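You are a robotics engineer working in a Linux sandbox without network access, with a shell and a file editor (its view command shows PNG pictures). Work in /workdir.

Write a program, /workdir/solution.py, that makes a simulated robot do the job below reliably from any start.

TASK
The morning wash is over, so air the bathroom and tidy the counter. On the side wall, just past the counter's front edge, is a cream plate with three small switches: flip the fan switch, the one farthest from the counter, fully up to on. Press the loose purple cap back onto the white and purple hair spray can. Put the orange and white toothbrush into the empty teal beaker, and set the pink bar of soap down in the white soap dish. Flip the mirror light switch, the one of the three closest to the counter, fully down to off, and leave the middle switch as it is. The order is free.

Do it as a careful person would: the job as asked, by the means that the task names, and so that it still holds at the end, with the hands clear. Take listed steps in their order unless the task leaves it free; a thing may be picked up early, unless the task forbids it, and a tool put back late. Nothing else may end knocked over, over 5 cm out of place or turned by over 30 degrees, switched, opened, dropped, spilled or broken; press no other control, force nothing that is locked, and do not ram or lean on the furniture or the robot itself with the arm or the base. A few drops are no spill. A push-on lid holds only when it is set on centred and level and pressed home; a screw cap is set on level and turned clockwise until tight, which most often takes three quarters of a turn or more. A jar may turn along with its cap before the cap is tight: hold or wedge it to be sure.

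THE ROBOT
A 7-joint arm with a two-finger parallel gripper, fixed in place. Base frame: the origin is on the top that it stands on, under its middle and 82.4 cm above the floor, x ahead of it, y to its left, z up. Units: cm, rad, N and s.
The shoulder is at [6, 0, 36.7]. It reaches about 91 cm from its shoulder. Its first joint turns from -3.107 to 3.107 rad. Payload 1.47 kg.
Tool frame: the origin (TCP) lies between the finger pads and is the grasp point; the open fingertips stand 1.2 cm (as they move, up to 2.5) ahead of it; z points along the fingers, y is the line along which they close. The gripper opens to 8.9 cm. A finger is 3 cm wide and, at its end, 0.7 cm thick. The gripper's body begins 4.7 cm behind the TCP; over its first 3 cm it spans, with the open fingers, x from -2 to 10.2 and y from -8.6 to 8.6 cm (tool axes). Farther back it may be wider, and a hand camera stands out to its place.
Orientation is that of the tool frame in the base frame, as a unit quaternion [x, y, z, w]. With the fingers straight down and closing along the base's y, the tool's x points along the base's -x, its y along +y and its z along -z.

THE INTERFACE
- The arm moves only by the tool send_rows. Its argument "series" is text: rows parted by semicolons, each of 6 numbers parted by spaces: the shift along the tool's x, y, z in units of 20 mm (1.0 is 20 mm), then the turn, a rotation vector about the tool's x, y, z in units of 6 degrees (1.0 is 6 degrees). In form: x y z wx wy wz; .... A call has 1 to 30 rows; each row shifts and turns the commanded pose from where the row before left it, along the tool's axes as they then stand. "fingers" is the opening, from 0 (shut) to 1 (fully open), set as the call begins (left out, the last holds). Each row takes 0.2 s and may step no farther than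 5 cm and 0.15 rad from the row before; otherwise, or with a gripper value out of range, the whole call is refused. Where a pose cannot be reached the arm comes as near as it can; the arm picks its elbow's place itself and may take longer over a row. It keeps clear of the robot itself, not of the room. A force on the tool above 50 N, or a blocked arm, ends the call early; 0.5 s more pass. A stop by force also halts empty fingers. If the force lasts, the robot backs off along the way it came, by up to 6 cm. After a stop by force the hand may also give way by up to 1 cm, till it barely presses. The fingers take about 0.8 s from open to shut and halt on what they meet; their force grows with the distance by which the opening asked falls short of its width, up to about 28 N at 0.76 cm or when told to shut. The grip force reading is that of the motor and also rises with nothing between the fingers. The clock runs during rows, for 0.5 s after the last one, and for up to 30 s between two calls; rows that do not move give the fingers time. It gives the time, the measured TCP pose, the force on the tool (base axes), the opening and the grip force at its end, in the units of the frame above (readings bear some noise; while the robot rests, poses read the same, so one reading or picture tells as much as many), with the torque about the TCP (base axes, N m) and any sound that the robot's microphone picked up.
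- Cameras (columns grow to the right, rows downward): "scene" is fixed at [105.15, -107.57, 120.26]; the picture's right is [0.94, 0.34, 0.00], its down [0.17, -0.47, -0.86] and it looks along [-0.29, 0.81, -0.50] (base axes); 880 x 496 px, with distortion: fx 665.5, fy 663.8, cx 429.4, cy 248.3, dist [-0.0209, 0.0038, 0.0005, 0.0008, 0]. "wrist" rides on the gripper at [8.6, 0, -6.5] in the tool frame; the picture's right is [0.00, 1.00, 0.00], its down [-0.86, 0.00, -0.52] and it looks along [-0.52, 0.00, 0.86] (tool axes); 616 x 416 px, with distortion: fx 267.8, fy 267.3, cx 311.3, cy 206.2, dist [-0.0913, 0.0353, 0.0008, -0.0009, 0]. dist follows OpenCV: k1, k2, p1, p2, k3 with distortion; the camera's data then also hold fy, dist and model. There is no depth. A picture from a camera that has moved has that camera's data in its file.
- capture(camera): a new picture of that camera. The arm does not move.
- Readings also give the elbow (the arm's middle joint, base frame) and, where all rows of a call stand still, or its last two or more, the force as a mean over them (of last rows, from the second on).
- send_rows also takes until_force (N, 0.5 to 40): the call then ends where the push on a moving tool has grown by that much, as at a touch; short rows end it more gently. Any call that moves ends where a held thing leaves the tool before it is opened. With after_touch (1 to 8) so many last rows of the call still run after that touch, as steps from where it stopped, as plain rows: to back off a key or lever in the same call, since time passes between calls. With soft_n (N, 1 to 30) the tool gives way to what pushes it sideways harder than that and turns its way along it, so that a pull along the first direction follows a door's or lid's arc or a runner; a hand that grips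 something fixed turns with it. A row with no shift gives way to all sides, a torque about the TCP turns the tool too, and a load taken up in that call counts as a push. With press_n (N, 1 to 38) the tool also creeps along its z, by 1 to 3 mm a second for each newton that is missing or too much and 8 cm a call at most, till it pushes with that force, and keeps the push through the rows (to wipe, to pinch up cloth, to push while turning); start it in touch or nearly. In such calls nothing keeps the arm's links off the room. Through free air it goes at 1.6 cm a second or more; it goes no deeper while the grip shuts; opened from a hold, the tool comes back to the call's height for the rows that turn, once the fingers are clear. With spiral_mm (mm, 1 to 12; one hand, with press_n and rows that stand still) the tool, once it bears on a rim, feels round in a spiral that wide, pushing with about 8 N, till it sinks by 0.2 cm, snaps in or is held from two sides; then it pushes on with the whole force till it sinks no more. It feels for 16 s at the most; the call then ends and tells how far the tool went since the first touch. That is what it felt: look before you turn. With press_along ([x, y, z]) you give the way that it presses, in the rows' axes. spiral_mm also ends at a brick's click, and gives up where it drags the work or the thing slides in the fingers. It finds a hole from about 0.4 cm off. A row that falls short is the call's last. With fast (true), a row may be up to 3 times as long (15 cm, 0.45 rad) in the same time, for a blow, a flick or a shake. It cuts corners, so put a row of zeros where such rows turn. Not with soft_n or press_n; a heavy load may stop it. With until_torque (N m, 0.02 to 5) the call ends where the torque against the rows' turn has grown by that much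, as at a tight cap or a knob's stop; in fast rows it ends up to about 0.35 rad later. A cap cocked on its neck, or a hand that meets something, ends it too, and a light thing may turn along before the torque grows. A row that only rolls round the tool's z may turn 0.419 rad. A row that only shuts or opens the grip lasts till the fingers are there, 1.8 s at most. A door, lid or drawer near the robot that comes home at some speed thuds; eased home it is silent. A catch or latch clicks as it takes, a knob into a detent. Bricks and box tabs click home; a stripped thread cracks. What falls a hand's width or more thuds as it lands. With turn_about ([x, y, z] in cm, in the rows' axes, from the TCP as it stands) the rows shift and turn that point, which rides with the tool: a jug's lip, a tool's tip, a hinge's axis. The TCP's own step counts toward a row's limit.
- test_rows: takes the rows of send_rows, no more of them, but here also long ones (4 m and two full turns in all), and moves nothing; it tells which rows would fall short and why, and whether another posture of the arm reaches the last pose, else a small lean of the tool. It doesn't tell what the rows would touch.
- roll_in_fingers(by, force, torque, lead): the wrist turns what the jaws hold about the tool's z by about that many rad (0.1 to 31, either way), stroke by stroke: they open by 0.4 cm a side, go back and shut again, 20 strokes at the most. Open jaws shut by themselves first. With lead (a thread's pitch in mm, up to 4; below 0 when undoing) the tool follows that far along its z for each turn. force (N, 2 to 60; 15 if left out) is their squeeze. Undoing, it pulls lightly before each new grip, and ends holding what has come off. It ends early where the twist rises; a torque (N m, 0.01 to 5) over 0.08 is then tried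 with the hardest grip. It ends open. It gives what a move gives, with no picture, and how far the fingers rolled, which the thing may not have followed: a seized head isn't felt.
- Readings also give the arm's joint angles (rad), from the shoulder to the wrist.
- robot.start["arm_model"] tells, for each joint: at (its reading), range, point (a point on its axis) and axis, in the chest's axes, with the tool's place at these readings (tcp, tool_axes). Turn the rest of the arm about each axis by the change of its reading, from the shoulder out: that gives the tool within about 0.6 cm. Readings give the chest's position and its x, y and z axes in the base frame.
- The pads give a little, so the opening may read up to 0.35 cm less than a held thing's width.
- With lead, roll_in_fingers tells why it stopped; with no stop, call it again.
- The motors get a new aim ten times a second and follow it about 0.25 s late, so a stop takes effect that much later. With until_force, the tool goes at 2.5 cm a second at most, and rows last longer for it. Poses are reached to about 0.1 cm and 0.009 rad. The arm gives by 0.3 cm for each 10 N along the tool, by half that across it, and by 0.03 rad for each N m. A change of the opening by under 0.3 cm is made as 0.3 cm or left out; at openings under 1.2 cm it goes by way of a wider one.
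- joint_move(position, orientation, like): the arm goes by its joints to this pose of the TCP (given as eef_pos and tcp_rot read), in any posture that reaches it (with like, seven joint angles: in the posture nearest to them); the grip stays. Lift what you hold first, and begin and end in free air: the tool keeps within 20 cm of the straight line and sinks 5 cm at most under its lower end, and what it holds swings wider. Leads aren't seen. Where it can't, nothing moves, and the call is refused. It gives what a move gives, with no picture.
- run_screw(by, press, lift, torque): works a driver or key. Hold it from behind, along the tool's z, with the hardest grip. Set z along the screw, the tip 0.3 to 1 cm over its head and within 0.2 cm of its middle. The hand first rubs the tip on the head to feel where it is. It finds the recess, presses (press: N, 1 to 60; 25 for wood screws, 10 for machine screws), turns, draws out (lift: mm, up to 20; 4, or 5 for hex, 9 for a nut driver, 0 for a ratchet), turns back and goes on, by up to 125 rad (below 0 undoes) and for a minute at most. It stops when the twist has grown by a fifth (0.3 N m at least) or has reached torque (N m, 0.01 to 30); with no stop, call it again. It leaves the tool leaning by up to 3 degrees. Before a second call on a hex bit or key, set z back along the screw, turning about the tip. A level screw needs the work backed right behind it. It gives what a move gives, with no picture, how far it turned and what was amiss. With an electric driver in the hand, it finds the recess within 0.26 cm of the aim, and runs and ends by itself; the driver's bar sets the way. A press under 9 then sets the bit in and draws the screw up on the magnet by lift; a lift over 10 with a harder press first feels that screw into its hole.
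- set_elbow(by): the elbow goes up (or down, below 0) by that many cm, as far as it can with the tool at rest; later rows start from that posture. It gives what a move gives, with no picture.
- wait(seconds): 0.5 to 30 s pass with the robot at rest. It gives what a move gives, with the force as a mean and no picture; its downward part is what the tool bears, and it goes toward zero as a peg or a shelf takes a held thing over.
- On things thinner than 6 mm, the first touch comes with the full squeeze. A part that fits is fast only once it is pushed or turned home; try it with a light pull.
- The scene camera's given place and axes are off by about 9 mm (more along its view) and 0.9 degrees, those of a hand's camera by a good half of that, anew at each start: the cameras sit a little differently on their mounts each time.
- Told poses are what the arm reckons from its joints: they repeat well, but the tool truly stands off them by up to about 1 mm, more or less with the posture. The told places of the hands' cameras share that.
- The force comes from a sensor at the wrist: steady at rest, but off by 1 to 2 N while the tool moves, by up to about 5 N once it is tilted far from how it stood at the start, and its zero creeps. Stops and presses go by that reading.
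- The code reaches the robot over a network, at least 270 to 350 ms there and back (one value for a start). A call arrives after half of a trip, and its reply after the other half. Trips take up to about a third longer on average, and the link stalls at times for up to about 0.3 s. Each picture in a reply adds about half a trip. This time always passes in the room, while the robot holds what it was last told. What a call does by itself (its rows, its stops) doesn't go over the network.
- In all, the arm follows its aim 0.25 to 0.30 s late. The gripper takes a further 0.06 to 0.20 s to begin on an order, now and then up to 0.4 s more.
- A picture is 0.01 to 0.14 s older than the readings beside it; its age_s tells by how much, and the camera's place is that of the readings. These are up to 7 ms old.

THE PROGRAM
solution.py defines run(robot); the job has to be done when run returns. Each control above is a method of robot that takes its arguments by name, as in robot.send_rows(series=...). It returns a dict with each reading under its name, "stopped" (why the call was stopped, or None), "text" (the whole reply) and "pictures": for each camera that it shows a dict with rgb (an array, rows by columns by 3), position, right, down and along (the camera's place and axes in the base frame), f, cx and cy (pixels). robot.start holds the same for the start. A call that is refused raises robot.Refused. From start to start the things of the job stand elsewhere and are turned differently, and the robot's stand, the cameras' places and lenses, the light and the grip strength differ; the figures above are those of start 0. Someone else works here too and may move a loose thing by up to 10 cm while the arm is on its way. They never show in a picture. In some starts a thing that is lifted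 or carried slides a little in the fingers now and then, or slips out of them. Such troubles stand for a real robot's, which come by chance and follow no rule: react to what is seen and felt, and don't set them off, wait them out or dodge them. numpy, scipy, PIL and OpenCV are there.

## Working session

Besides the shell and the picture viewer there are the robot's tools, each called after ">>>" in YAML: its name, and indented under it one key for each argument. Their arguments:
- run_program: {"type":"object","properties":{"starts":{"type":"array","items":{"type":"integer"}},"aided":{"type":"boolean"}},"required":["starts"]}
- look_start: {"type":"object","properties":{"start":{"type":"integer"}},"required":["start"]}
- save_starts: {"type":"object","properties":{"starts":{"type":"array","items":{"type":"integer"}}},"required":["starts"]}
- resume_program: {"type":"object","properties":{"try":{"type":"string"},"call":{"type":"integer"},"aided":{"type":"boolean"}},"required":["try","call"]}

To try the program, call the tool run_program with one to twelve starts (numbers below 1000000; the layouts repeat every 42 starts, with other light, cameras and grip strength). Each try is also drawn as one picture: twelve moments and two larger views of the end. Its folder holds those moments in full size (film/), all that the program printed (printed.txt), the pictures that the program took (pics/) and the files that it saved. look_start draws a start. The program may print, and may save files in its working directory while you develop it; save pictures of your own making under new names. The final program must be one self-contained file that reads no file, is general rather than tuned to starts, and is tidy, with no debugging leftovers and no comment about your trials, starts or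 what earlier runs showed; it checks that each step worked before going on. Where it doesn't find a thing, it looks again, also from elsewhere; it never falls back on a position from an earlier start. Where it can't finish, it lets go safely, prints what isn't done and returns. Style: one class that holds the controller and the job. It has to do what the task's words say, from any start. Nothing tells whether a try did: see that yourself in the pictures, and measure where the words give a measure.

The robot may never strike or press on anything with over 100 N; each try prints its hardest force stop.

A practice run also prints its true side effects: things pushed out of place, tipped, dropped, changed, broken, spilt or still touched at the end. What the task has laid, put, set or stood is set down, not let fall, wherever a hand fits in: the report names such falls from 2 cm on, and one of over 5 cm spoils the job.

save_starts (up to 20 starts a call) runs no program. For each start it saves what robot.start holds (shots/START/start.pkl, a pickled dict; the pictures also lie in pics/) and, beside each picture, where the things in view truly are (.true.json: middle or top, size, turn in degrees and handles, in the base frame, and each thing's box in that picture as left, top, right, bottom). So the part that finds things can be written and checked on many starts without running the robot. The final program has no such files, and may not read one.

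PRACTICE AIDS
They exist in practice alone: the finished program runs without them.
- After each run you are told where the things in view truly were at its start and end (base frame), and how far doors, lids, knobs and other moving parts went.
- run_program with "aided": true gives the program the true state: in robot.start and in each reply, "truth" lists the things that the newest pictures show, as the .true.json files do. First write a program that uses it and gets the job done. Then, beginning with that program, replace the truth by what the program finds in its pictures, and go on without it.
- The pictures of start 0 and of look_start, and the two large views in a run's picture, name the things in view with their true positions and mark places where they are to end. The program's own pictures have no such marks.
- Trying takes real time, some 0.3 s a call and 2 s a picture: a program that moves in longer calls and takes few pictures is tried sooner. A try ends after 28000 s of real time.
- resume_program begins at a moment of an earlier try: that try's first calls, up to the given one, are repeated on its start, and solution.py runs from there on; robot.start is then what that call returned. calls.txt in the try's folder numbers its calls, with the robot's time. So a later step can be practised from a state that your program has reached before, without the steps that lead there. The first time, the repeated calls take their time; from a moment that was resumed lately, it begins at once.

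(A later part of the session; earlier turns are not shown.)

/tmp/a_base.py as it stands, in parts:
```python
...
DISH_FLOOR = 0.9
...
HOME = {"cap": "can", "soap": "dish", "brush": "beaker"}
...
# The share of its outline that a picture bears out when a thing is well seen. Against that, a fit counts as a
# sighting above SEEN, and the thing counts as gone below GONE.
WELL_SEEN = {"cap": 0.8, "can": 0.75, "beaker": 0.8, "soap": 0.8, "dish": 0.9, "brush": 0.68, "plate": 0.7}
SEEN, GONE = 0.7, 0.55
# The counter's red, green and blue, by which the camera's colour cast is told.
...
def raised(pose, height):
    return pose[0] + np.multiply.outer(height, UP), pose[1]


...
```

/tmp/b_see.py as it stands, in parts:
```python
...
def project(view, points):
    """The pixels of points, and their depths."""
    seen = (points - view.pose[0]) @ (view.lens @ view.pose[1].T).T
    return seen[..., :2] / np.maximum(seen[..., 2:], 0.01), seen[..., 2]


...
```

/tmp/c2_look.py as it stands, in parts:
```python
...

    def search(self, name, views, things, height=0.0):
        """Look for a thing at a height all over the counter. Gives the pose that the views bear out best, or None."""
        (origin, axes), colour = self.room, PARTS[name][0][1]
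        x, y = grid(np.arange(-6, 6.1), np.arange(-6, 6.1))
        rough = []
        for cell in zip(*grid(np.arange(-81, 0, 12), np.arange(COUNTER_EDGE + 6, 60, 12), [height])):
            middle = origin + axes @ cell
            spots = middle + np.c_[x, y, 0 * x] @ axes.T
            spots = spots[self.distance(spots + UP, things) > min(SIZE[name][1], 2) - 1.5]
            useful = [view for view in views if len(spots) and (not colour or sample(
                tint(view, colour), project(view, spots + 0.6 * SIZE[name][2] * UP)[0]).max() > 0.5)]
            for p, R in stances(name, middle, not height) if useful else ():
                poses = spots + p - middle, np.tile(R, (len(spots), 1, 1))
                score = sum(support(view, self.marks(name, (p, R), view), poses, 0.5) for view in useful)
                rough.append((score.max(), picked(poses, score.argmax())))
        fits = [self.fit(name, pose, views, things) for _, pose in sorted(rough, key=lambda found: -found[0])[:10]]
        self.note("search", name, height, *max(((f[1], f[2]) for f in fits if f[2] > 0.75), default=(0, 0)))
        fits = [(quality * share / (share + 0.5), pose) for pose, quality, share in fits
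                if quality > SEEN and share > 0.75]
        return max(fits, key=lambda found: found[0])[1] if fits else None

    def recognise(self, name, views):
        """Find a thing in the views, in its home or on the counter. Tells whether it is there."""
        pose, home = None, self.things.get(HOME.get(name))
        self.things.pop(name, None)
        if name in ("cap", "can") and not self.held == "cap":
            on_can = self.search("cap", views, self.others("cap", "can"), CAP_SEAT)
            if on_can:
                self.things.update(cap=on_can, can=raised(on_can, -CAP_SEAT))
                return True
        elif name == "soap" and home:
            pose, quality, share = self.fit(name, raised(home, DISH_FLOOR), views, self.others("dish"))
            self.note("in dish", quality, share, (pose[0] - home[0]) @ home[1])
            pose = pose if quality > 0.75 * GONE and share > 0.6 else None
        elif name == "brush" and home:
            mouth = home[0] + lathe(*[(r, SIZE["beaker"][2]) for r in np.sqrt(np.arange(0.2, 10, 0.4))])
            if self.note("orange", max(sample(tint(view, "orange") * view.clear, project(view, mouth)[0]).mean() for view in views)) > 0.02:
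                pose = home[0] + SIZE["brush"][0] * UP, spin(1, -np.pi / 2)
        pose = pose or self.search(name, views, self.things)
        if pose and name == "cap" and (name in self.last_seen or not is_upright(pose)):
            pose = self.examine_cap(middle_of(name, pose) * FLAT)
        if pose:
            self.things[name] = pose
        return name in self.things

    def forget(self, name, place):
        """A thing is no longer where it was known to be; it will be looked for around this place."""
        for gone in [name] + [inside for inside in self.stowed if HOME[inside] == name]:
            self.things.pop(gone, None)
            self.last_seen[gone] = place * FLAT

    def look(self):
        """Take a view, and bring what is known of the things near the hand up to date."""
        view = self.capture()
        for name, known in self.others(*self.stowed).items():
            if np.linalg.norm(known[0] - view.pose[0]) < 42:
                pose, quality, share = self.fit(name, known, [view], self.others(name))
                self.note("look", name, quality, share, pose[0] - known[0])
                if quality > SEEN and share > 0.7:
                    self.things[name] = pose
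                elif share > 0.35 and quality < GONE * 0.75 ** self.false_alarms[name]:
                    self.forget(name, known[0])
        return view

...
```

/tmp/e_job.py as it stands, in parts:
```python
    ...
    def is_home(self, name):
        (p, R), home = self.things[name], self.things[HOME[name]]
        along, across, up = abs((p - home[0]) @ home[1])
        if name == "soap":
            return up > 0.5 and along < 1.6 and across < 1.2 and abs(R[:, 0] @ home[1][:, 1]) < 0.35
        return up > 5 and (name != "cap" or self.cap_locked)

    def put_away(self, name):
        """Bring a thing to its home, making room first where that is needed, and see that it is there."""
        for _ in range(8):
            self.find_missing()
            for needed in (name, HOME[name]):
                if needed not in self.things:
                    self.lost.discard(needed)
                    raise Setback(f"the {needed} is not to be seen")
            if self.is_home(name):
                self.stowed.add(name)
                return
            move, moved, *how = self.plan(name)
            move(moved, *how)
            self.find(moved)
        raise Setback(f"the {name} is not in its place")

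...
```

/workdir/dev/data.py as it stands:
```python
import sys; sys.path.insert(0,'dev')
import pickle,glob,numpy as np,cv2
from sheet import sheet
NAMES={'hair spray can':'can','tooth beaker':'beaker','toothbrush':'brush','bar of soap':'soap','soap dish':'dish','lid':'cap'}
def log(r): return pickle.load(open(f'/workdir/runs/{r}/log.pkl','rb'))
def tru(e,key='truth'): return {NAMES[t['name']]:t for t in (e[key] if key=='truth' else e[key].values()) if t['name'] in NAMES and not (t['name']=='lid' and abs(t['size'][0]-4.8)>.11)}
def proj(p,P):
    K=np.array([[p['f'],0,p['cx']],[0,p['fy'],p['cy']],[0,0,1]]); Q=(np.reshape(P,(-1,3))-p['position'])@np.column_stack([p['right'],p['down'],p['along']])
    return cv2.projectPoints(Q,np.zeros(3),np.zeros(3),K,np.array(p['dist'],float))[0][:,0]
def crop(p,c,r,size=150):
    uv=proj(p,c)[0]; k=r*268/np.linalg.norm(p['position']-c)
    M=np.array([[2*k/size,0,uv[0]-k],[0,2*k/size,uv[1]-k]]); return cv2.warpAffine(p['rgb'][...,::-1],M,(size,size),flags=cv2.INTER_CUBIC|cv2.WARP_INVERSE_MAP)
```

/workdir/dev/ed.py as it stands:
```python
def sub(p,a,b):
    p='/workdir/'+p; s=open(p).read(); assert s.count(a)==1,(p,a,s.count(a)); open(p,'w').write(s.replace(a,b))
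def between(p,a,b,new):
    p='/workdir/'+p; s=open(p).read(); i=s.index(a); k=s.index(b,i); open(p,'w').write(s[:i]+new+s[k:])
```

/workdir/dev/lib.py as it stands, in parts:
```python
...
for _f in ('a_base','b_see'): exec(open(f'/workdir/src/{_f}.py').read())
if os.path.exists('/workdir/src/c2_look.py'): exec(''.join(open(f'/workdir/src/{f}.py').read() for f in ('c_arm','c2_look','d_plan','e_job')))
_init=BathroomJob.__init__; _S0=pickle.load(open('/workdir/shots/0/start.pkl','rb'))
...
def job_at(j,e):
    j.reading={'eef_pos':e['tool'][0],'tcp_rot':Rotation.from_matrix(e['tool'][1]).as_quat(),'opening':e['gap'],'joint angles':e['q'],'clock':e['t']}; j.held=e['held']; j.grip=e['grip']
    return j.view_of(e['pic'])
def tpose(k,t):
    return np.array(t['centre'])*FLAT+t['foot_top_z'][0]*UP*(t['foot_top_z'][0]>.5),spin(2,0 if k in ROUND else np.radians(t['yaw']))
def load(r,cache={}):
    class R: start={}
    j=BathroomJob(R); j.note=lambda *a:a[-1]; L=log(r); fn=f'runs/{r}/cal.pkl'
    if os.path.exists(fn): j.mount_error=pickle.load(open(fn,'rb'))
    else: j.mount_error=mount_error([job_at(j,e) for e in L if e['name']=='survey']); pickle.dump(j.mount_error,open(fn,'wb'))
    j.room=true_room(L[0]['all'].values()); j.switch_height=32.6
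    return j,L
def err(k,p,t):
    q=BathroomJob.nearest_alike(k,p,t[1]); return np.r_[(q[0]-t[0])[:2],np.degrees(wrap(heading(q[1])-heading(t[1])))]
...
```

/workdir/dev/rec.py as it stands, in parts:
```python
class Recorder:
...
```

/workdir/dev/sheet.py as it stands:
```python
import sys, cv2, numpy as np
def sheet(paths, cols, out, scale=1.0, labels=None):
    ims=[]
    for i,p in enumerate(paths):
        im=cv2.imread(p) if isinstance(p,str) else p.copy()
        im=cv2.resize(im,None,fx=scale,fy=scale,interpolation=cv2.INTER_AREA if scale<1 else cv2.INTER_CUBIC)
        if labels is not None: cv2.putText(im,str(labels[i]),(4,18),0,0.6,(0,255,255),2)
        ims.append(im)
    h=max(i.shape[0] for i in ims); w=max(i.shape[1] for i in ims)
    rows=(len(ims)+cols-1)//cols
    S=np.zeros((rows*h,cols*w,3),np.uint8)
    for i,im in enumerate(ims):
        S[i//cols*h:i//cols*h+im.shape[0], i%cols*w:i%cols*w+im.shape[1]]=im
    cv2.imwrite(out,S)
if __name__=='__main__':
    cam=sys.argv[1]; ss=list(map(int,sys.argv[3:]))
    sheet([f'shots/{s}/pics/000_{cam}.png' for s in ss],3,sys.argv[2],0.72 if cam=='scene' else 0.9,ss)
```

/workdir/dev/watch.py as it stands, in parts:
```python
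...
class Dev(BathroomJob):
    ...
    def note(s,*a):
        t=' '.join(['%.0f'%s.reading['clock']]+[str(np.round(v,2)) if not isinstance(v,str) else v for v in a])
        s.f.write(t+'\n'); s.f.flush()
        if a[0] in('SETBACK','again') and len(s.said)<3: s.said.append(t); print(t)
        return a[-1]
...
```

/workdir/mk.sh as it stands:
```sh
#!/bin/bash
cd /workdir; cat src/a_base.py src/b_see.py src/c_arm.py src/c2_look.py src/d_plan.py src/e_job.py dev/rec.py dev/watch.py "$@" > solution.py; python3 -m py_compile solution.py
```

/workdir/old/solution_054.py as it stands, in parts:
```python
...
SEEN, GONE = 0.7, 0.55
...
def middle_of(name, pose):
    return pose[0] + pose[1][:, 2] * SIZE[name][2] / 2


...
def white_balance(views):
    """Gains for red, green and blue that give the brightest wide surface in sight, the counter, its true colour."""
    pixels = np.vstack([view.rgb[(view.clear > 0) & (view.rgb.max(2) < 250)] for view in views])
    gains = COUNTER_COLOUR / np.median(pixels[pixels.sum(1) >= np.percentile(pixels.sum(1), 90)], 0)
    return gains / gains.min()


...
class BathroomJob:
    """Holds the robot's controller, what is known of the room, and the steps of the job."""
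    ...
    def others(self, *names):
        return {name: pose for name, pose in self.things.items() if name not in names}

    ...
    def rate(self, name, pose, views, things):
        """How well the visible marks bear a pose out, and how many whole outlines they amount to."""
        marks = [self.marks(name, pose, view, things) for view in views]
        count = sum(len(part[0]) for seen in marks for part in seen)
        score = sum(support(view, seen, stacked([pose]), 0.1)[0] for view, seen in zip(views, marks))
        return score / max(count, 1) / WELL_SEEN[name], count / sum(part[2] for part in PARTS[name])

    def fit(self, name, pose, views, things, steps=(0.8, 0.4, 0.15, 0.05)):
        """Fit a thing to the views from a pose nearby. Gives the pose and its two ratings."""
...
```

```bash
cd /workdir; cat > /tmp/c26.py <<'E'
import sys,json; sys.path.insert(0,'dev')
from lib import *
from multiprocessing import Pool
cv2.setNumThreads(1)
INV={v:k for k,v in NAMES.items()}
def one(r):
    L=pickle.load(open(r,'rb')); S=[e for e in L if e['name']=='survey']
    if len(S)<7: return []
    class R: start={}
    j=BathroomJob(R); j.note=lambda *a:a[-1]; j.gains=white_balance([job_at(j,e) for e in S]); out=[]
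    for i,e in enumerate(L):
        if e['name'] not in('check_plan',) or e['room'] is None: continue
        j.mount_error=e['mount']; j.room=e['room']; j.things=dict(e['things']); v=job_at(j,e)
        for name,known in j.things.items():
            if known[0][2]>0.5 or np.linalg.norm(known[0]-v.pose[0])>=42: continue
            q0,s0=j.rate(name,known,[v],j.others(name))
            if s0==0: continue
            pose,q,s=j.fit(name,known,[v],j.others(name))
            nxt=[x for x in L[i:i+2] if INV[name] in x['all']]
            t=nxt[0]['all'][INV[name]] if nxt else None
            d=np.linalg.norm((middle_of(name,known)-t['centre'])[:2]) if t else -1
            out.append((r[5:-8],i,name,q0,s0,q,s,d))
    return out
if __name__=='__main__':
    R=sorted(glob.glob('runs/05[0-37]_start*/log.pkl'))
    with Pool(2) as p: O=sum(p.map(one,R,1),[])
    pickle.dump(O,open('/tmp/c26.pkl','wb')); print(len(O))
    for o in O:
        r,i,name,q0,s0,q,s,d=o
        if (q<GONE and s>.35) or d>2: print(r,i,name,'%.2f %.2f -> %.2f %.2f  d=%.1f'%(q0,s0,q,s,d),'OLD' if q<GONE and s>.35 else '','NEW' if q<GONE and min(s,s0)>.35 else '')
E
time python3 /tmp/c26.py
```

```text
2094
050_start2018 19 brush 0.46 0.15 -> 0.45 0.39  d=0.2 OLD 
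050_start2030 14 soap -0.01 0.79 -> 0.08 0.88  d=5.5 OLD NEW
050_start2038 34 brush 0.05 1.00 -> 0.14 0.74  d=6.7 OLD NEW
050_start2071 21 beaker 0.51 0.38 -> 0.52 0.39  d=0.1 OLD NEW
050_start2071 25 beaker 0.44 0.38 -> 0.53 0.39  d=0.2 OLD NEW
051_start3030 14 soap 0.02 1.00 -> 0.22 1.00  d=6.0 OLD NEW
051_start3038 14 soap 0.02 0.79 -> 0.41 0.84  d=5.4 OLD NEW
051_start3039 14 soap 0.01 1.00 -> 0.19 1.00  d=8.1 OLD NEW
051_start3041 21 dish 0.59 0.72 -> 0.52 0.69  d=0.2 OLD NEW
051_start3045 14 soap 0.00 1.00 -> 0.00 1.00  d=8.9 OLD NEW
051_start3050 35 brush 0.01 0.92 -> 0.24 0.85  d=5.5 OLD NEW
052_start3067 14 soap -0.01 1.00 -> 0.05 1.00  d=8.3 OLD NEW
052_start3082 14 soap 0.00 1.00 -> 0.13 1.00  d=7.7 OLD NEW
052_start3089 14 soap 0.00 1.00 -> 0.00 1.00  d=9.5 OLD NEW
053_start3137 14 soap -0.00 1.00 -> 0.00 1.00  d=7.7 OLD NEW
053_start3140 34 brush 0.00 1.00 -> 0.07 0.95  d=7.6 OLD NEW
053_start57 21 beaker -0.02 1.00 -> 0.12 1.00  d=5.6 OLD NEW
057_start132 14 beaker 0.47 0.45 -> 0.51 0.45  d=0.1 OLD NEW
057_start132 14 soap -0.01 1.00 -> 0.15 1.00  d=5.4 OLD NEW
057_start132 42 can 0.63 0.15 -> 0.35 0.58  d=0.2 OLD 
057_start132 45 can 0.65 0.14 -> 0.30 0.56  d=0.1 OLD 
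057_start132 52 dish 0.75 0.30 -> 0.44 0.39  d=0.1 OLD 
real	0m56.130s
user	1m43.003s
sys	0m2.507s
```

```bash
cd /workdir && python3 - <<'E'
import sys; sys.path.insert(0,'dev')
from ed import sub
sub('src/c2_look.py','''                pose, quality, share = self.fit(name, known, [view], self.others(name))
                self.note("look", name, quality, share, pose[0] - known[0])
                if quality > SEEN and share > 0.7:
                    self.things[name] = pose
                elif share > 0.35 and quality < GONE * 0.75 ** self.false_alarms[name]:
''','''                in_sight = self.rate(name, known, [view], self.others(name))[1]
                pose, quality, share = self.fit(name, known, [view], self.others(name))
                self.note("look", name, quality, share, pose[0] - known[0])
                if quality > SEEN and share > 0.7:
                    self.things[name] = pose
                elif min(in_sight, share) > 0.35 and quality < GONE * 0.75 ** self.false_alarms[name]:
''')
sub('src/c2_look.py','''        pose = pose or self.search(name, views, self.things)
''','''        pose = pose or self.search(name, views, self.things)
        if not pose and name == "dish" and self.held != "soap":
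            pose = self.filled_dish(views)
''')
sub('src/c2_look.py','''    def recognise(self, name, views):
''','''    def filled_dish(self, views):
        """Look for the dish round the soap, which hides its floor. Gives the dish's pose, or None."""
        soap = self.search("soap", views, self.others("soap"), DISH_FLOOR)
        if not soap:
            return None
        pose, quality, share = self.fit("dish", raised(soap, -DISH_FLOOR), views, {**self.things, "soap": soap})
        self.note("filled dish", quality, share)
        if quality < SEEN or share < 0.5:
            return None
        self.things["soap"] = soap
        return pose

    def recognise(self, name, views):
''')
sub('src/e_job.py','''                    self.lost.discard(needed)
''','''                    self.lost -= {name, HOME[name]}
''')
E
cat > /tmp/c27.py <<'E'
import sys,json; sys.path.insert(0,'dev')
from lib import *
from multiprocessing import Pool
cv2.setNumThreads(1)
INV={v:k for k,v in NAMES.items()}
def one(r):
    L=pickle.load(open(r,'rb')); S=[e for e in L if e['name']=='survey']
    if len(S)<7: return []
    class R: start={}
    j=BathroomJob(R); N=[]; j.note=lambda *a:(N.append(a),a[-1])[1]; j.gains=white_balance([job_at(j,e) for e in S]); out=[]; n=0
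    for i,e in enumerate(L):
        if e['name']!='find' or e['room'] is None or e['held']: continue
        T={t['name']:t for t in e['truth']}
        if 'bar of soap' not in T: continue
        so=np.array(T['bar of soap']['centre']); di=np.array(e['all']['soap dish']['centre']); inside=np.linalg.norm((so-di)[:2])<2
        j.mount_error=e['mount']; j.room=e['room']; v=job_at(j,e)
        uv=project(v,so)[0]
        if np.linalg.norm((so-v.pose[0])[:2])>25 or not (150<uv[0]<540 and 60<uv[1]<260): continue
        n+=1
        if n>3: break
        j.things={k:p for k,p in e['things'].items() if k not in('dish','soap')}
        plain=j.search('dish',[v],j.things) if inside else None; N.clear()
        pose=j.filled_dish([v]); fd=[a[1:] for a in N if a[0]=='filled dish']
        er=err('dish',pose,tpose('dish',e['all']['soap dish'])) if pose else None
        ok=j.is_home('soap') if pose and not j.things.update(dish=pose) else None
        out.append((r[5:-8],i,inside,plain is not None,fd,er,ok))
    return out
if __name__=='__main__':
    R=sorted(glob.glob('runs/05[0-37]_start*/log.pkl'))
    with Pool(2) as p: O=sum(p.map(one,R,1),[])
    I=[o for o in O if o[2]]; print('filled',len(I),'plain search finds',sum(o[3] for o in I),'new finds',sum(o[5] is not None for o in I),'either',sum(o[3] or o[5] is not None for o in I),'home',sum(bool(o[6]) for o in I))
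    print('quality',np.percentile([o[4][0] for o in I if o[4]],[0,5,50],axis=0)); print('err',np.abs([o[5] for o in I if o[5] is not None]).max(0))
    for o in I:
        if not o[6]: print(o[:4],np.array(o[4]),o[5])
    X=[o for o in O if not o[2]]; print('bare',len(X),np.sort([o[4][0][0] for o in X if o[4]])[::-1][:8],sum(o[5] is not None for o in X))
E
time python3 /tmp/c27.py
```

```text
filled 60 plain search finds 24 new finds 50 either 52 home 50
quality [[0.84 0.5 ]
 [0.88 0.63]
 [0.97 0.73]]
err [0.35 0.25 3.15]
('050_start1021', 18, np.True_, True) [] None
('050_start2071', 18, np.True_, False) [] None
('050_start2088', 18, np.True_, False) [] None
('050_start2088', 32, np.True_, True) [] None
('051_start3045', 22, np.True_, False) [] None
('051_start3045', 35, np.True_, False) [] None
('052_start3071', 18, np.True_, False) [] None
('052_start3082', 26, np.True_, False) [] None
('052_start3086', 22, np.True_, False) [] None
('053_start3132', 18, np.True_, False) [] None
bare 27 [0.5  0.39 0.34 0.32 0.32 0.3  0.26 0.25] 0
real	0m26.883s
user	0m50.987s
sys	0m1.248s
```

```bash
cd /workdir && python3 - <<'E'
import sys; sys.path.insert(0,'dev')
from ed import sub
sub('src/c2_look.py','def search(self, name, views, things, height=0.0):','def search(self, name, views, things, height=0.0, least=SEEN):')
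sub('src/c2_look.py','if quality > SEEN and share > 0.75]','if quality > least and share > 0.75]')
sub('src/c2_look.py','self.others("soap"), DISH_FLOOR)','self.others("soap"), DISH_FLOOR, GLIMPSED)')
sub('src/c2_look.py','quality > 0.75 * GONE and share > 0.6','quality > GLIMPSED and share > 0.6')
sub('src/a_base.py','''# sighting above SEEN, and the thing counts as gone below GONE.
''','''# sighting above SEEN, and the thing counts as gone below GONE. GLIMPSED will do for the soap deep in its dish.
''')
sub('src/a_base.py','SEEN, GONE = 0.7, 0.55','SEEN, GONE, GLIMPSED = 0.7, 0.55, 0.41')
E
time python3 /tmp/c27.py
```

```text
filled 60 plain search finds 24 new finds 59 either 59 home 59
quality [[0.79 0.43]
 [0.87 0.62]
 [0.97 0.73]]
err [0.35 0.25 3.15]
('051_start3045', 35, np.True_, False) [[1.1  0.43]] None
bare 27 [0.5  0.39 0.35 0.34 0.32 0.32 0.3  0.26] 0
real	0m27.216s
user	0m51.928s
sys	0m1.129s
```

```bash
cd /workdir && cat > /tmp/c28.py <<'E'
import sys,json; sys.path.insert(0,'dev')
from lib import *
from multiprocessing import Pool
cv2.setNumThreads(1)
INV={v:k for k,v in NAMES.items()}
def one(r):
    L=pickle.load(open(r,'rb')); S=[e for e in L if e['name']=='survey']
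    if len(S)<7: return []
    class R: start={}
    j=BathroomJob(R); N=[]; j.note=lambda *a:(N.append(a),a[-1])[1]; j.gains=white_balance([job_at(j,e) for e in S]); out=[]
    F=[(i,e) for i,e in enumerate(L) if e['name']=='find' and e['room'] is not None and not e['held']]
    for i,e in F[-1:]:
        j.mount_error=e['mount']; j.room=e['room']; v=job_at(j,e)
        if 'brush' not in e['things'] or e['things']['brush'][0][2]<3: continue
        j.things={k:p for k,p in e['things'].items() if k not in('beaker','brush')}; N.clear()
        a=j.recognise('beaker',[v]); b=j.recognise('brush',[v])
        out.append((r[5:-8],i,a,b,a and b and j.is_home('brush'),[n[3:] for n in N if n[0]=='search'][0],np.linalg.norm((j.things['beaker'][0]-e['all']['tooth beaker']['centre'])[:2]) if a else -1))
    return out
if __name__=='__main__':
    R=sorted(glob.glob('runs/05[0-37]_start*/log.pkl'))
    with Pool(2) as p: O=sum(p.map(one,R,1),[])
    print(len(O),sum(o[2] for o in O),sum(o[3] for o in O),sum(bool(o[4]) for o in O),np.percentile([o[5] for o in O],[0,5,50],axis=0),max(o[6] for o in O))
    for o in O:
        if not o[4]: print(o)
E
time python3 /tmp/c28.py; cat dev/inject.py | head -50
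```

```text
48 48 48 48 [[0.78 1.  ]
 [0.9  1.  ]
 [1.03 1.  ]] 0.261663186141659

# practice only: injected troubles
CHOICE={'soap':['drop','slide','home','home'],'cap':['drop','slide','home','none'],'brush':['drop','slide','home','home']}
class Inj(Dev):
    def flip(s,*a): pass
    def take(s,name,start,hold):
        Dev.take(s,name,start,hold); kind=s.todo.get(name); rng=s.rng
        if kind=='drop':
            del s.todo[name]; s.glide(raised(s.tool,3),pace=.5); s.glide(raised(s.tool,rng.uniform(3,15)))
            p,R=s.tool
            if name=='cap':
                s.rise(); p,R=s.tool; s.glide((p,R@spin(1,rng.choice([-1,1])*rng.uniform(.4,.7))))
            s.note('INJ drop',name,s.tool[0][2]); s.robot.send_rows(series='0 0 0 0 0 0; 0 0 0 0 0 0',fingers=min(1,(s.gap+1.5)/8.9)); s.robot.wait(seconds=.5); s.set_gap(0)
    def bring_home(s,name):
        kind=s.todo.get(name); rng=s.rng
        if kind=='slide':
            del s.todo[name]; d=rng.uniform(.8,1.5); s.note('INJ slide',name,d)
            s.grip=(s.grip[0]+d*(s.grip[1][:,0]*1.5 if name=='brush' else s.tool[1][2]),s.grip[1])
        if kind=='home':
            del s.todo[name]; h=HOME[name]; p,R=s.things[h]
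            for _ in range(200):
                P=(p+rng.uniform(3,9)*spin(2,rng.uniform(0,6.28))[:,0],R)
                if s.fits(h,stacked([P]),s.things)[0]>1: s.things[h]=P; s.note('INJ home',h,P[0]-p); break
        return Dev.bring_home(s,name)
def run(robot):
    j=Inj(Recorder(robot)); j.said=[0]*3
    j.rng=np.random.default_rng(int(abs(np.sum(robot.start['joint angles']))*1e4)+SEED); j.todo={k:j.rng.choice(v) for k,v in CHOICE.items()}; print(*j.todo.values())
    try: j.run()
    finally: pickle.dump(j.log,open('log.pkl','wb'))
SEED=1
real	0m8.456s
user	0m15.185s
sys	0m1.173s
```

```bash
cd /workdir && cat > dev/inject2.py <<'E'

# practice only: forget each home once its thing is put away
class Inj(Dev):
    done=set()
    def flip(s,*a): pass
    def put_away(s,name):
        Dev.put_away(s,name)
        if name not in s.done: s.done.add(name); s.note('INJ forget',HOME[name]); s.forget(HOME[name],s.things[HOME[name]][0])
def run(robot):
    j=Inj(Recorder(robot))
    try: j.run()
    finally: pickle.dump(j.log,open('log.pkl','wb'))
E
./mk.sh dev/inject2.py
```

```text
(no output)
```

>>> run_program:
  starts: [132,2088,3045,3156]
  aided: true

```text
start 132: the program ran to its end; ended at 416 s after 244 calls; force stops 0; side effects: none; picture: runs/058_start132/film.png
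truly, at the start (base frame, cm): fan switch middle [81.3, 29.6, 32.0], turned to -26.0 degrees (shut -26.0, open 26.0); hair spray can middle [42.4, 60.5, 7.7], turned 134.0 degrees; toothbrush middle [29.2, 24.5, 0.8], turned -139.0 degrees; tooth beaker middle [41.4, 36.6, 5.0], turned -156.0 degrees; bar of soap middle [45.5, 26.3, 1.5], turned 40.0 degrees; soap dish middle [21.9, 27.6, 1.2], turned 45.0 degrees; mirror light switch middle [74.8, 36.1, 33.2], turned to 26.0 degrees (shut -26.0, open 26.0)
truly, at the end (base frame, cm): fan switch middle [81.3, 29.6, 32.0], turned to -26.0 degrees (shut -26.0, open 26.0); hair spray can middle [42.5, 60.3, 7.7], turned 134.0 degrees; toothbrush middle [39.8, 37.5, 9.0], turned 158.0 degrees; tooth beaker middle [41.4, 36.6, 5.0], turned -156.0 degrees; bar of soap middle [22.0, 27.5, 2.4], turned -135.0 degrees; soap dish middle [21.9, 27.6, 1.2], turned 45.0 degrees; mirror light switch middle [74.8, 36.1, 33.2], turned to 26.0 degrees (shut -26.0, open 26.0); lid middle [42.5, 60.3, 14.4], turned 96.0 degrees; hair dryer plug middle [40.3, 68.6, 19.6], turned -45.0 degrees; hairbrush middle [13.4, 34.0, 2.0], turned 49.0 degrees; ceiling light switch middle [78.1, 32.8, 33.2], turned to 26.0 degrees (shut -26.0, open 26.0); hair dryer cord middle [20.9, 61.2, 1.8]; top right drawer middle [34.0, 45.2, -15.2], slid to 0.0 (shut 0.0, open 42.0); hair dryer middle [0.7, 45.4, 2.6], turned -9.0 degrees
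truly, parts that move: fan switch turns from -26 (shut) to 26 (open) degrees: -26 at the start, -26 to -26 on the way, -26 at the end; mirror light switch turns from -26 (shut) to 26 (open) degrees: 26 at the start, 26 to 26 on the way, 26 at the end; ceiling light switch turns from -26 (shut) to 26 (open) degrees: 26 at the start, 26 to 26 on the way, 26 at the end; top right drawer slides from 0 (shut) to 420 (open) mm: 0 at the start, 0 to 0 on the way, 0 at the end; middle right drawer slides from 0 (shut) to 420 (open) mm: 0 at the start, 0 to 0 on the way, 0 at the end; hair dryer switch slides from 0 (shut) to 30 (open) mm: -0 at the start, -0 to -0 on the way, -0 at the end; toothbrush button slides from 0 (shut) to 2 (open) mm: -0 at the start, -0 to -0 on the way, -0 at the end; right cupboard door turns from 0 (shut) to 105 (open) degrees: 0 at the start, 0 to 0 on the way, 0 at the end
The job is done.

start 2088: the program ran to its end; ended at 442 s after 258 calls; force stops 0; side effects: none; picture: runs/058_start2088/film.png
truly, at the start (base frame, cm): fan switch middle [83.4, -36.6, 32.0], turned to -26.0 degrees (shut -26.0, open 26.0); hair spray can middle [80.3, -0.8, 7.7], turned 38.0 degrees; toothbrush middle [61.2, -5.0, 0.8], turned 131.0 degrees; tooth beaker middle [59.9, 10.4, 5.0], turned 172.0 degrees; bar of soap middle [31.7, -7.7, 1.5], turned -125.0 degrees; soap dish middle [40.0, 4.0, 1.2], turned 0.0 degrees; mirror light switch middle [83.4, -27.4, 33.2], turned to 26.0 degrees (shut -26.0, open 26.0)
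truly, at the end (base frame, cm): fan switch middle [83.4, -36.6, 32.0], turned to -26.0 degrees (shut -26.0, open 26.0); hair spray can middle [80.3, -0.7, 7.7], turned 38.0 degrees; toothbrush middle [59.0, 12.0, 9.0], turned 120.0 degrees; tooth beaker middle [59.9, 10.4, 5.0], turned 172.0 degrees; bar of soap middle [40.0, 3.9, 2.4], turned 177.0 degrees; soap dish middle [39.9, 4.0, 1.2], turned 0.0 degrees; mirror light switch middle [83.4, -27.4, 33.2], turned to 26.0 degrees (shut -26.0, open 26.0); hair dryer plug middle [82.0, 20.0, 19.6], turned -90.0 degrees; hair dryer cord middle [63.0, 28.5, 1.8]; hairbrush middle [38.5, 14.6, 2.0], turned 4.0 degrees; hair dryer middle [37.6, 31.6, 2.6], turned -54.0 degrees; lid middle [80.3, -0.7, 14.4], turned -123.0 degrees; toothbrush charger plug middle [82.0, 40.0, 19.6], turned -90.0 degrees; dryer nozzle middle [28.5, 23.7, 2.8], turned -54.0 degrees; toothbrush charger cord middle [75.2, 42.8, 7.4]; electric toothbrush middle [64.0, 49.0, 9.5], turned 0.0 degrees
truly, parts that move: fan switch turns from -26 (shut) to 26 (open) degrees: -26 at the start, -26 to -26 on the way, -26 at the end; mirror light switch turns from -26 (shut) to 26 (open) degrees: 26 at the start, 26 to 26 on the way, 26 at the end; hair dryer switch slides from 0 (shut) to 30 (open) mm: -0 at the start, -0 to -0 on the way, -0 at the end; ceiling light switch turns from -26 (shut) to 26 (open) degrees: 26 at the start, 26 to 26 on the way, 26 at the end; top right drawer slides from 0 (shut) to 420 (open) mm: 0 at the start, 0 to 0 on the way, 0 at the end; right cupboard door turns from 0 (shut) to 105 (open) degrees: 0 at the start, 0 to 0 on the way, 0 at the end; toothbrush button slides from 0 (shut) to 2 (open) mm: -0 at the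 start, -0 to -0 on the way, -0 at the end; middle right drawer slides from 0 (shut) to 420 (open) mm: 0 at the start, 0 to 0 on the way, 0 at the end
334 again the brush slipped out of the fingers
334 SETBACK the brush slipped out of the fingers
The job is done.

start 3045: the program ran to its end; ended at 436 s after 241 calls; force stops 0; side effects: none; picture: runs/058_start3045/film.png
truly, at the start (base frame, cm): fan switch middle [93.4, -36.6, 32.0], turned to -26.0 degrees (shut -26.0, open 26.0); hair spray can middle [81.4, -11.1, 7.7], turned -80.0 degrees; toothbrush middle [61.0, -11.2, 0.8], turned -8.0 degrees; tooth beaker middle [66.0, -2.7, 5.0], turned -133.0 degrees; bar of soap middle [30.4, 0.4, 1.5], turned 65.0 degrees; soap dish middle [50.0, 4.0, 1.2], turned 0.0 degrees; mirror light switch middle [93.4, -27.4, 33.2], turned to 26.0 degrees (shut -26.0, open 26.0)
truly, at the end (base frame, cm): fan switch middle [93.4, -36.6, 32.0], turned to -26.0 degrees (shut -26.0, open 26.0); hair spray can middle [81.3, -11.1, 7.7], turned -79.0 degrees; toothbrush middle [67.8, -2.9, 9.0], turned -1.0 degrees; tooth beaker middle [66.0, -2.7, 5.0], turned -133.0 degrees; bar of soap middle [50.0, 3.9, 2.4], turned -1.0 degrees; soap dish middle [50.0, 4.0, 1.2], turned 0.0 degrees; mirror light switch middle [93.4, -27.4, 33.2], turned to 26.0 degrees (shut -26.0, open 26.0); lid middle [81.3, -11.1, 14.4], turned -10.0 degrees; hairbrush middle [48.5, 14.6, 2.0], turned 4.0 degrees; hair dryer middle [47.6, 31.6, 2.6], turned -54.0 degrees; hair dryer plug middle [92.0, 20.0, 19.6], turned -90.0 degrees; dryer nozzle middle [38.5, 23.7, 2.8], turned -54.0 degrees; hair dryer cord middle [73.0, 28.5, 1.8]; top right drawer middle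 [70.9, 7.9, -15.2], slid to 0.0 (shut 0.0, open 42.0); hair dryer switch middle [48.8, 34.6, 2.3], slid to -0.0 (shut 0.0, open 3.0)
truly, parts that move: fan switch turns from -26 (shut) to 26 (open) degrees: -26 at the start, -26 to -26 on the way, -26 at the end; mirror light switch turns from -26 (shut) to 26 (open) degrees: 26 at the start, 26 to 26 on the way, 26 at the end; hair dryer switch slides from 0 (shut) to 30 (open) mm: -0 at the start, -0 to -0 on the way, -0 at the end; ceiling light switch turns from -26 (shut) to 26 (open) degrees: 26 at the start, 26 to 26 on the way, 26 at the end; right cupboard door turns from 0 (shut) to 105 (open) degrees: 0 at the start, 0 to 0 on the way, 0 at the end; top right drawer slides from 0 (shut) to 420 (open) mm: 0 at the start, 0 to 0 on the way, 0 at the end; middle right drawer slides from 0 (shut) to 420 (open) mm: 0 at the start, 0 to 0 on the way, 0 at the end
The job is done.

start 3156: the program ran to its end; ended at 418 s after 245 calls; force stops 0; side effects: none; picture: runs/058_start3156/film.png
truly, at the start (base frame, cm): fan switch middle [81.3, 29.6, 32.0], turned to -26.0 degrees (shut -26.0, open 26.0); hair spray can middle [42.4, 60.5, 7.7], turned 134.0 degrees; toothbrush middle [29.2, 24.5, 0.8], turned -139.0 degrees; tooth beaker middle [41.4, 36.6, 5.0], turned -156.0 degrees; bar of soap middle [45.5, 26.3, 1.5], turned 40.0 degrees; soap dish middle [21.9, 27.6, 1.2], turned 45.0 degrees; mirror light switch middle [74.8, 36.1, 33.2], turned to 26.0 degrees (shut -26.0, open 26.0)
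truly, at the end (base frame, cm): fan switch middle [81.3, 29.6, 32.0], turned to -26.0 degrees (shut -26.0, open 26.0); hair spray can middle [42.3, 60.1, 7.7], turned 133.0 degrees; toothbrush middle [39.8, 37.4, 9.0], turned 158.0 degrees; tooth beaker middle [41.4, 36.6, 5.0], turned -156.0 degrees; bar of soap middle [22.2, 27.2, 2.4], turned -129.0 degrees; soap dish middle [22.0, 27.5, 1.2], turned 45.0 degrees; mirror light switch middle [74.8, 36.1, 33.2], turned to 26.0 degrees (shut -26.0, open 26.0); lid middle [42.3, 60.1, 14.4], turned 103.0 degrees; hairbrush middle [13.4, 34.0, 2.0], turned 49.0 degrees; ceiling light switch middle [78.1, 32.8, 33.2], turned to 26.0 degrees (shut -26.0, open 26.0); hair dryer cord middle [20.9, 61.2, 1.8]; top right drawer middle [34.0, 45.2, -15.2], slid to 0.0 (shut 0.0, open 42.0); hair dryer middle [0.7, 45.4, 2.6], turned -9.0 degrees
truly, parts that move: fan switch turns from -26 (shut) to 26 (open) degrees: -26 at the start, -26 to -26 on the way, -26 at the end; mirror light switch turns from -26 (shut) to 26 (open) degrees: 26 at the start, 26 to 26 on the way, 26 at the end; ceiling light switch turns from -26 (shut) to 26 (open) degrees: 26 at the start, 26 to 26 on the way, 26 at the end; top right drawer slides from 0 (shut) to 420 (open) mm: 0 at the start, 0 to 0 on the way, 0 at the end; middle right drawer slides from 0 (shut) to 420 (open) mm: 0 at the start, 0 to 0 on the way, 0 at the end; hair dryer switch slides from 0 (shut) to 30 (open) mm: -0 at the start, -0 to -0 on the way, -0 at the end; right cupboard door turns from 0 (shut) to 105 (open) degrees: 0 at the start, 0 to 0 on the way, 0 at the end
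The job is done.
```

```bash
cd /workdir && grep -H "filled dish" runs/058_*/notes.txt | cut -c6-80; python3 dev/strip.py solution.py && cp solution.py old/solution_059.py && rm -rf old/src_059 && cp -r src old/src_059 && diff old/solution_054.py solution.py
```

```text
058_start132/notes.txt:152 filled dish 0.95 0.73
058_start3156/notes.txt:152 filled dish 0.92 0.7
1477 lines; long: []
65c65
< # sighting above SEEN, and the thing counts as gone below GONE.
---
> # sighting above SEEN, and the thing counts as gone below GONE. GLIMPSED will do for the soap deep in its dish.
67c67
< SEEN, GONE = 0.7, 0.55
---
> SEEN, GONE, GLIMPSED = 0.7, 0.55, 0.41
725c725
<     def search(self, name, views, things, height=0.0):
---
>     def search(self, name, views, things, height=0.0, least=SEEN):
742c742
<                 if quality > SEEN and share > 0.75]
---
>                 if quality > least and share > 0.75]
744a745,755
>     def filled_dish(self, views):
>         """Look for the dish round the soap, which hides its floor. Gives the dish's pose, or None."""
>         soap = self.search("soap", views, self.others("soap"), DISH_FLOOR, GLIMPSED)
>         if not soap:
>             return None
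>         pose, quality, share = self.fit("dish", raised(soap, -DISH_FLOOR), views, {**self.things, "soap": soap})
>         if quality < SEEN or share < 0.5:
>             return None
>         self.things["soap"] = soap
>         return pose
> 
756c767
<             pose = pose if quality > 0.75 * GONE and share > 0.6 else None
---
>             pose = pose if quality > GLIMPSED and share > 0.6 else None
761a773,774
>         if not pose and name == "dish" and self.held != "soap":
>             pose = self.filled_dish(views)
778a792
>                 in_sight = self.rate(name, known, [view], self.others(name))[1]
782c796
<                 elif share > 0.35 and quality < GONE * 0.75 ** self.false_alarms[name]:
---
>                 elif min(in_sight, share) > 0.35 and quality < GONE * 0.75 ** self.false_alarms[name]:
1414c1428
<                     self.lost.discard(needed)
---
>                     self.lost -= {name, HOME[name]}
```

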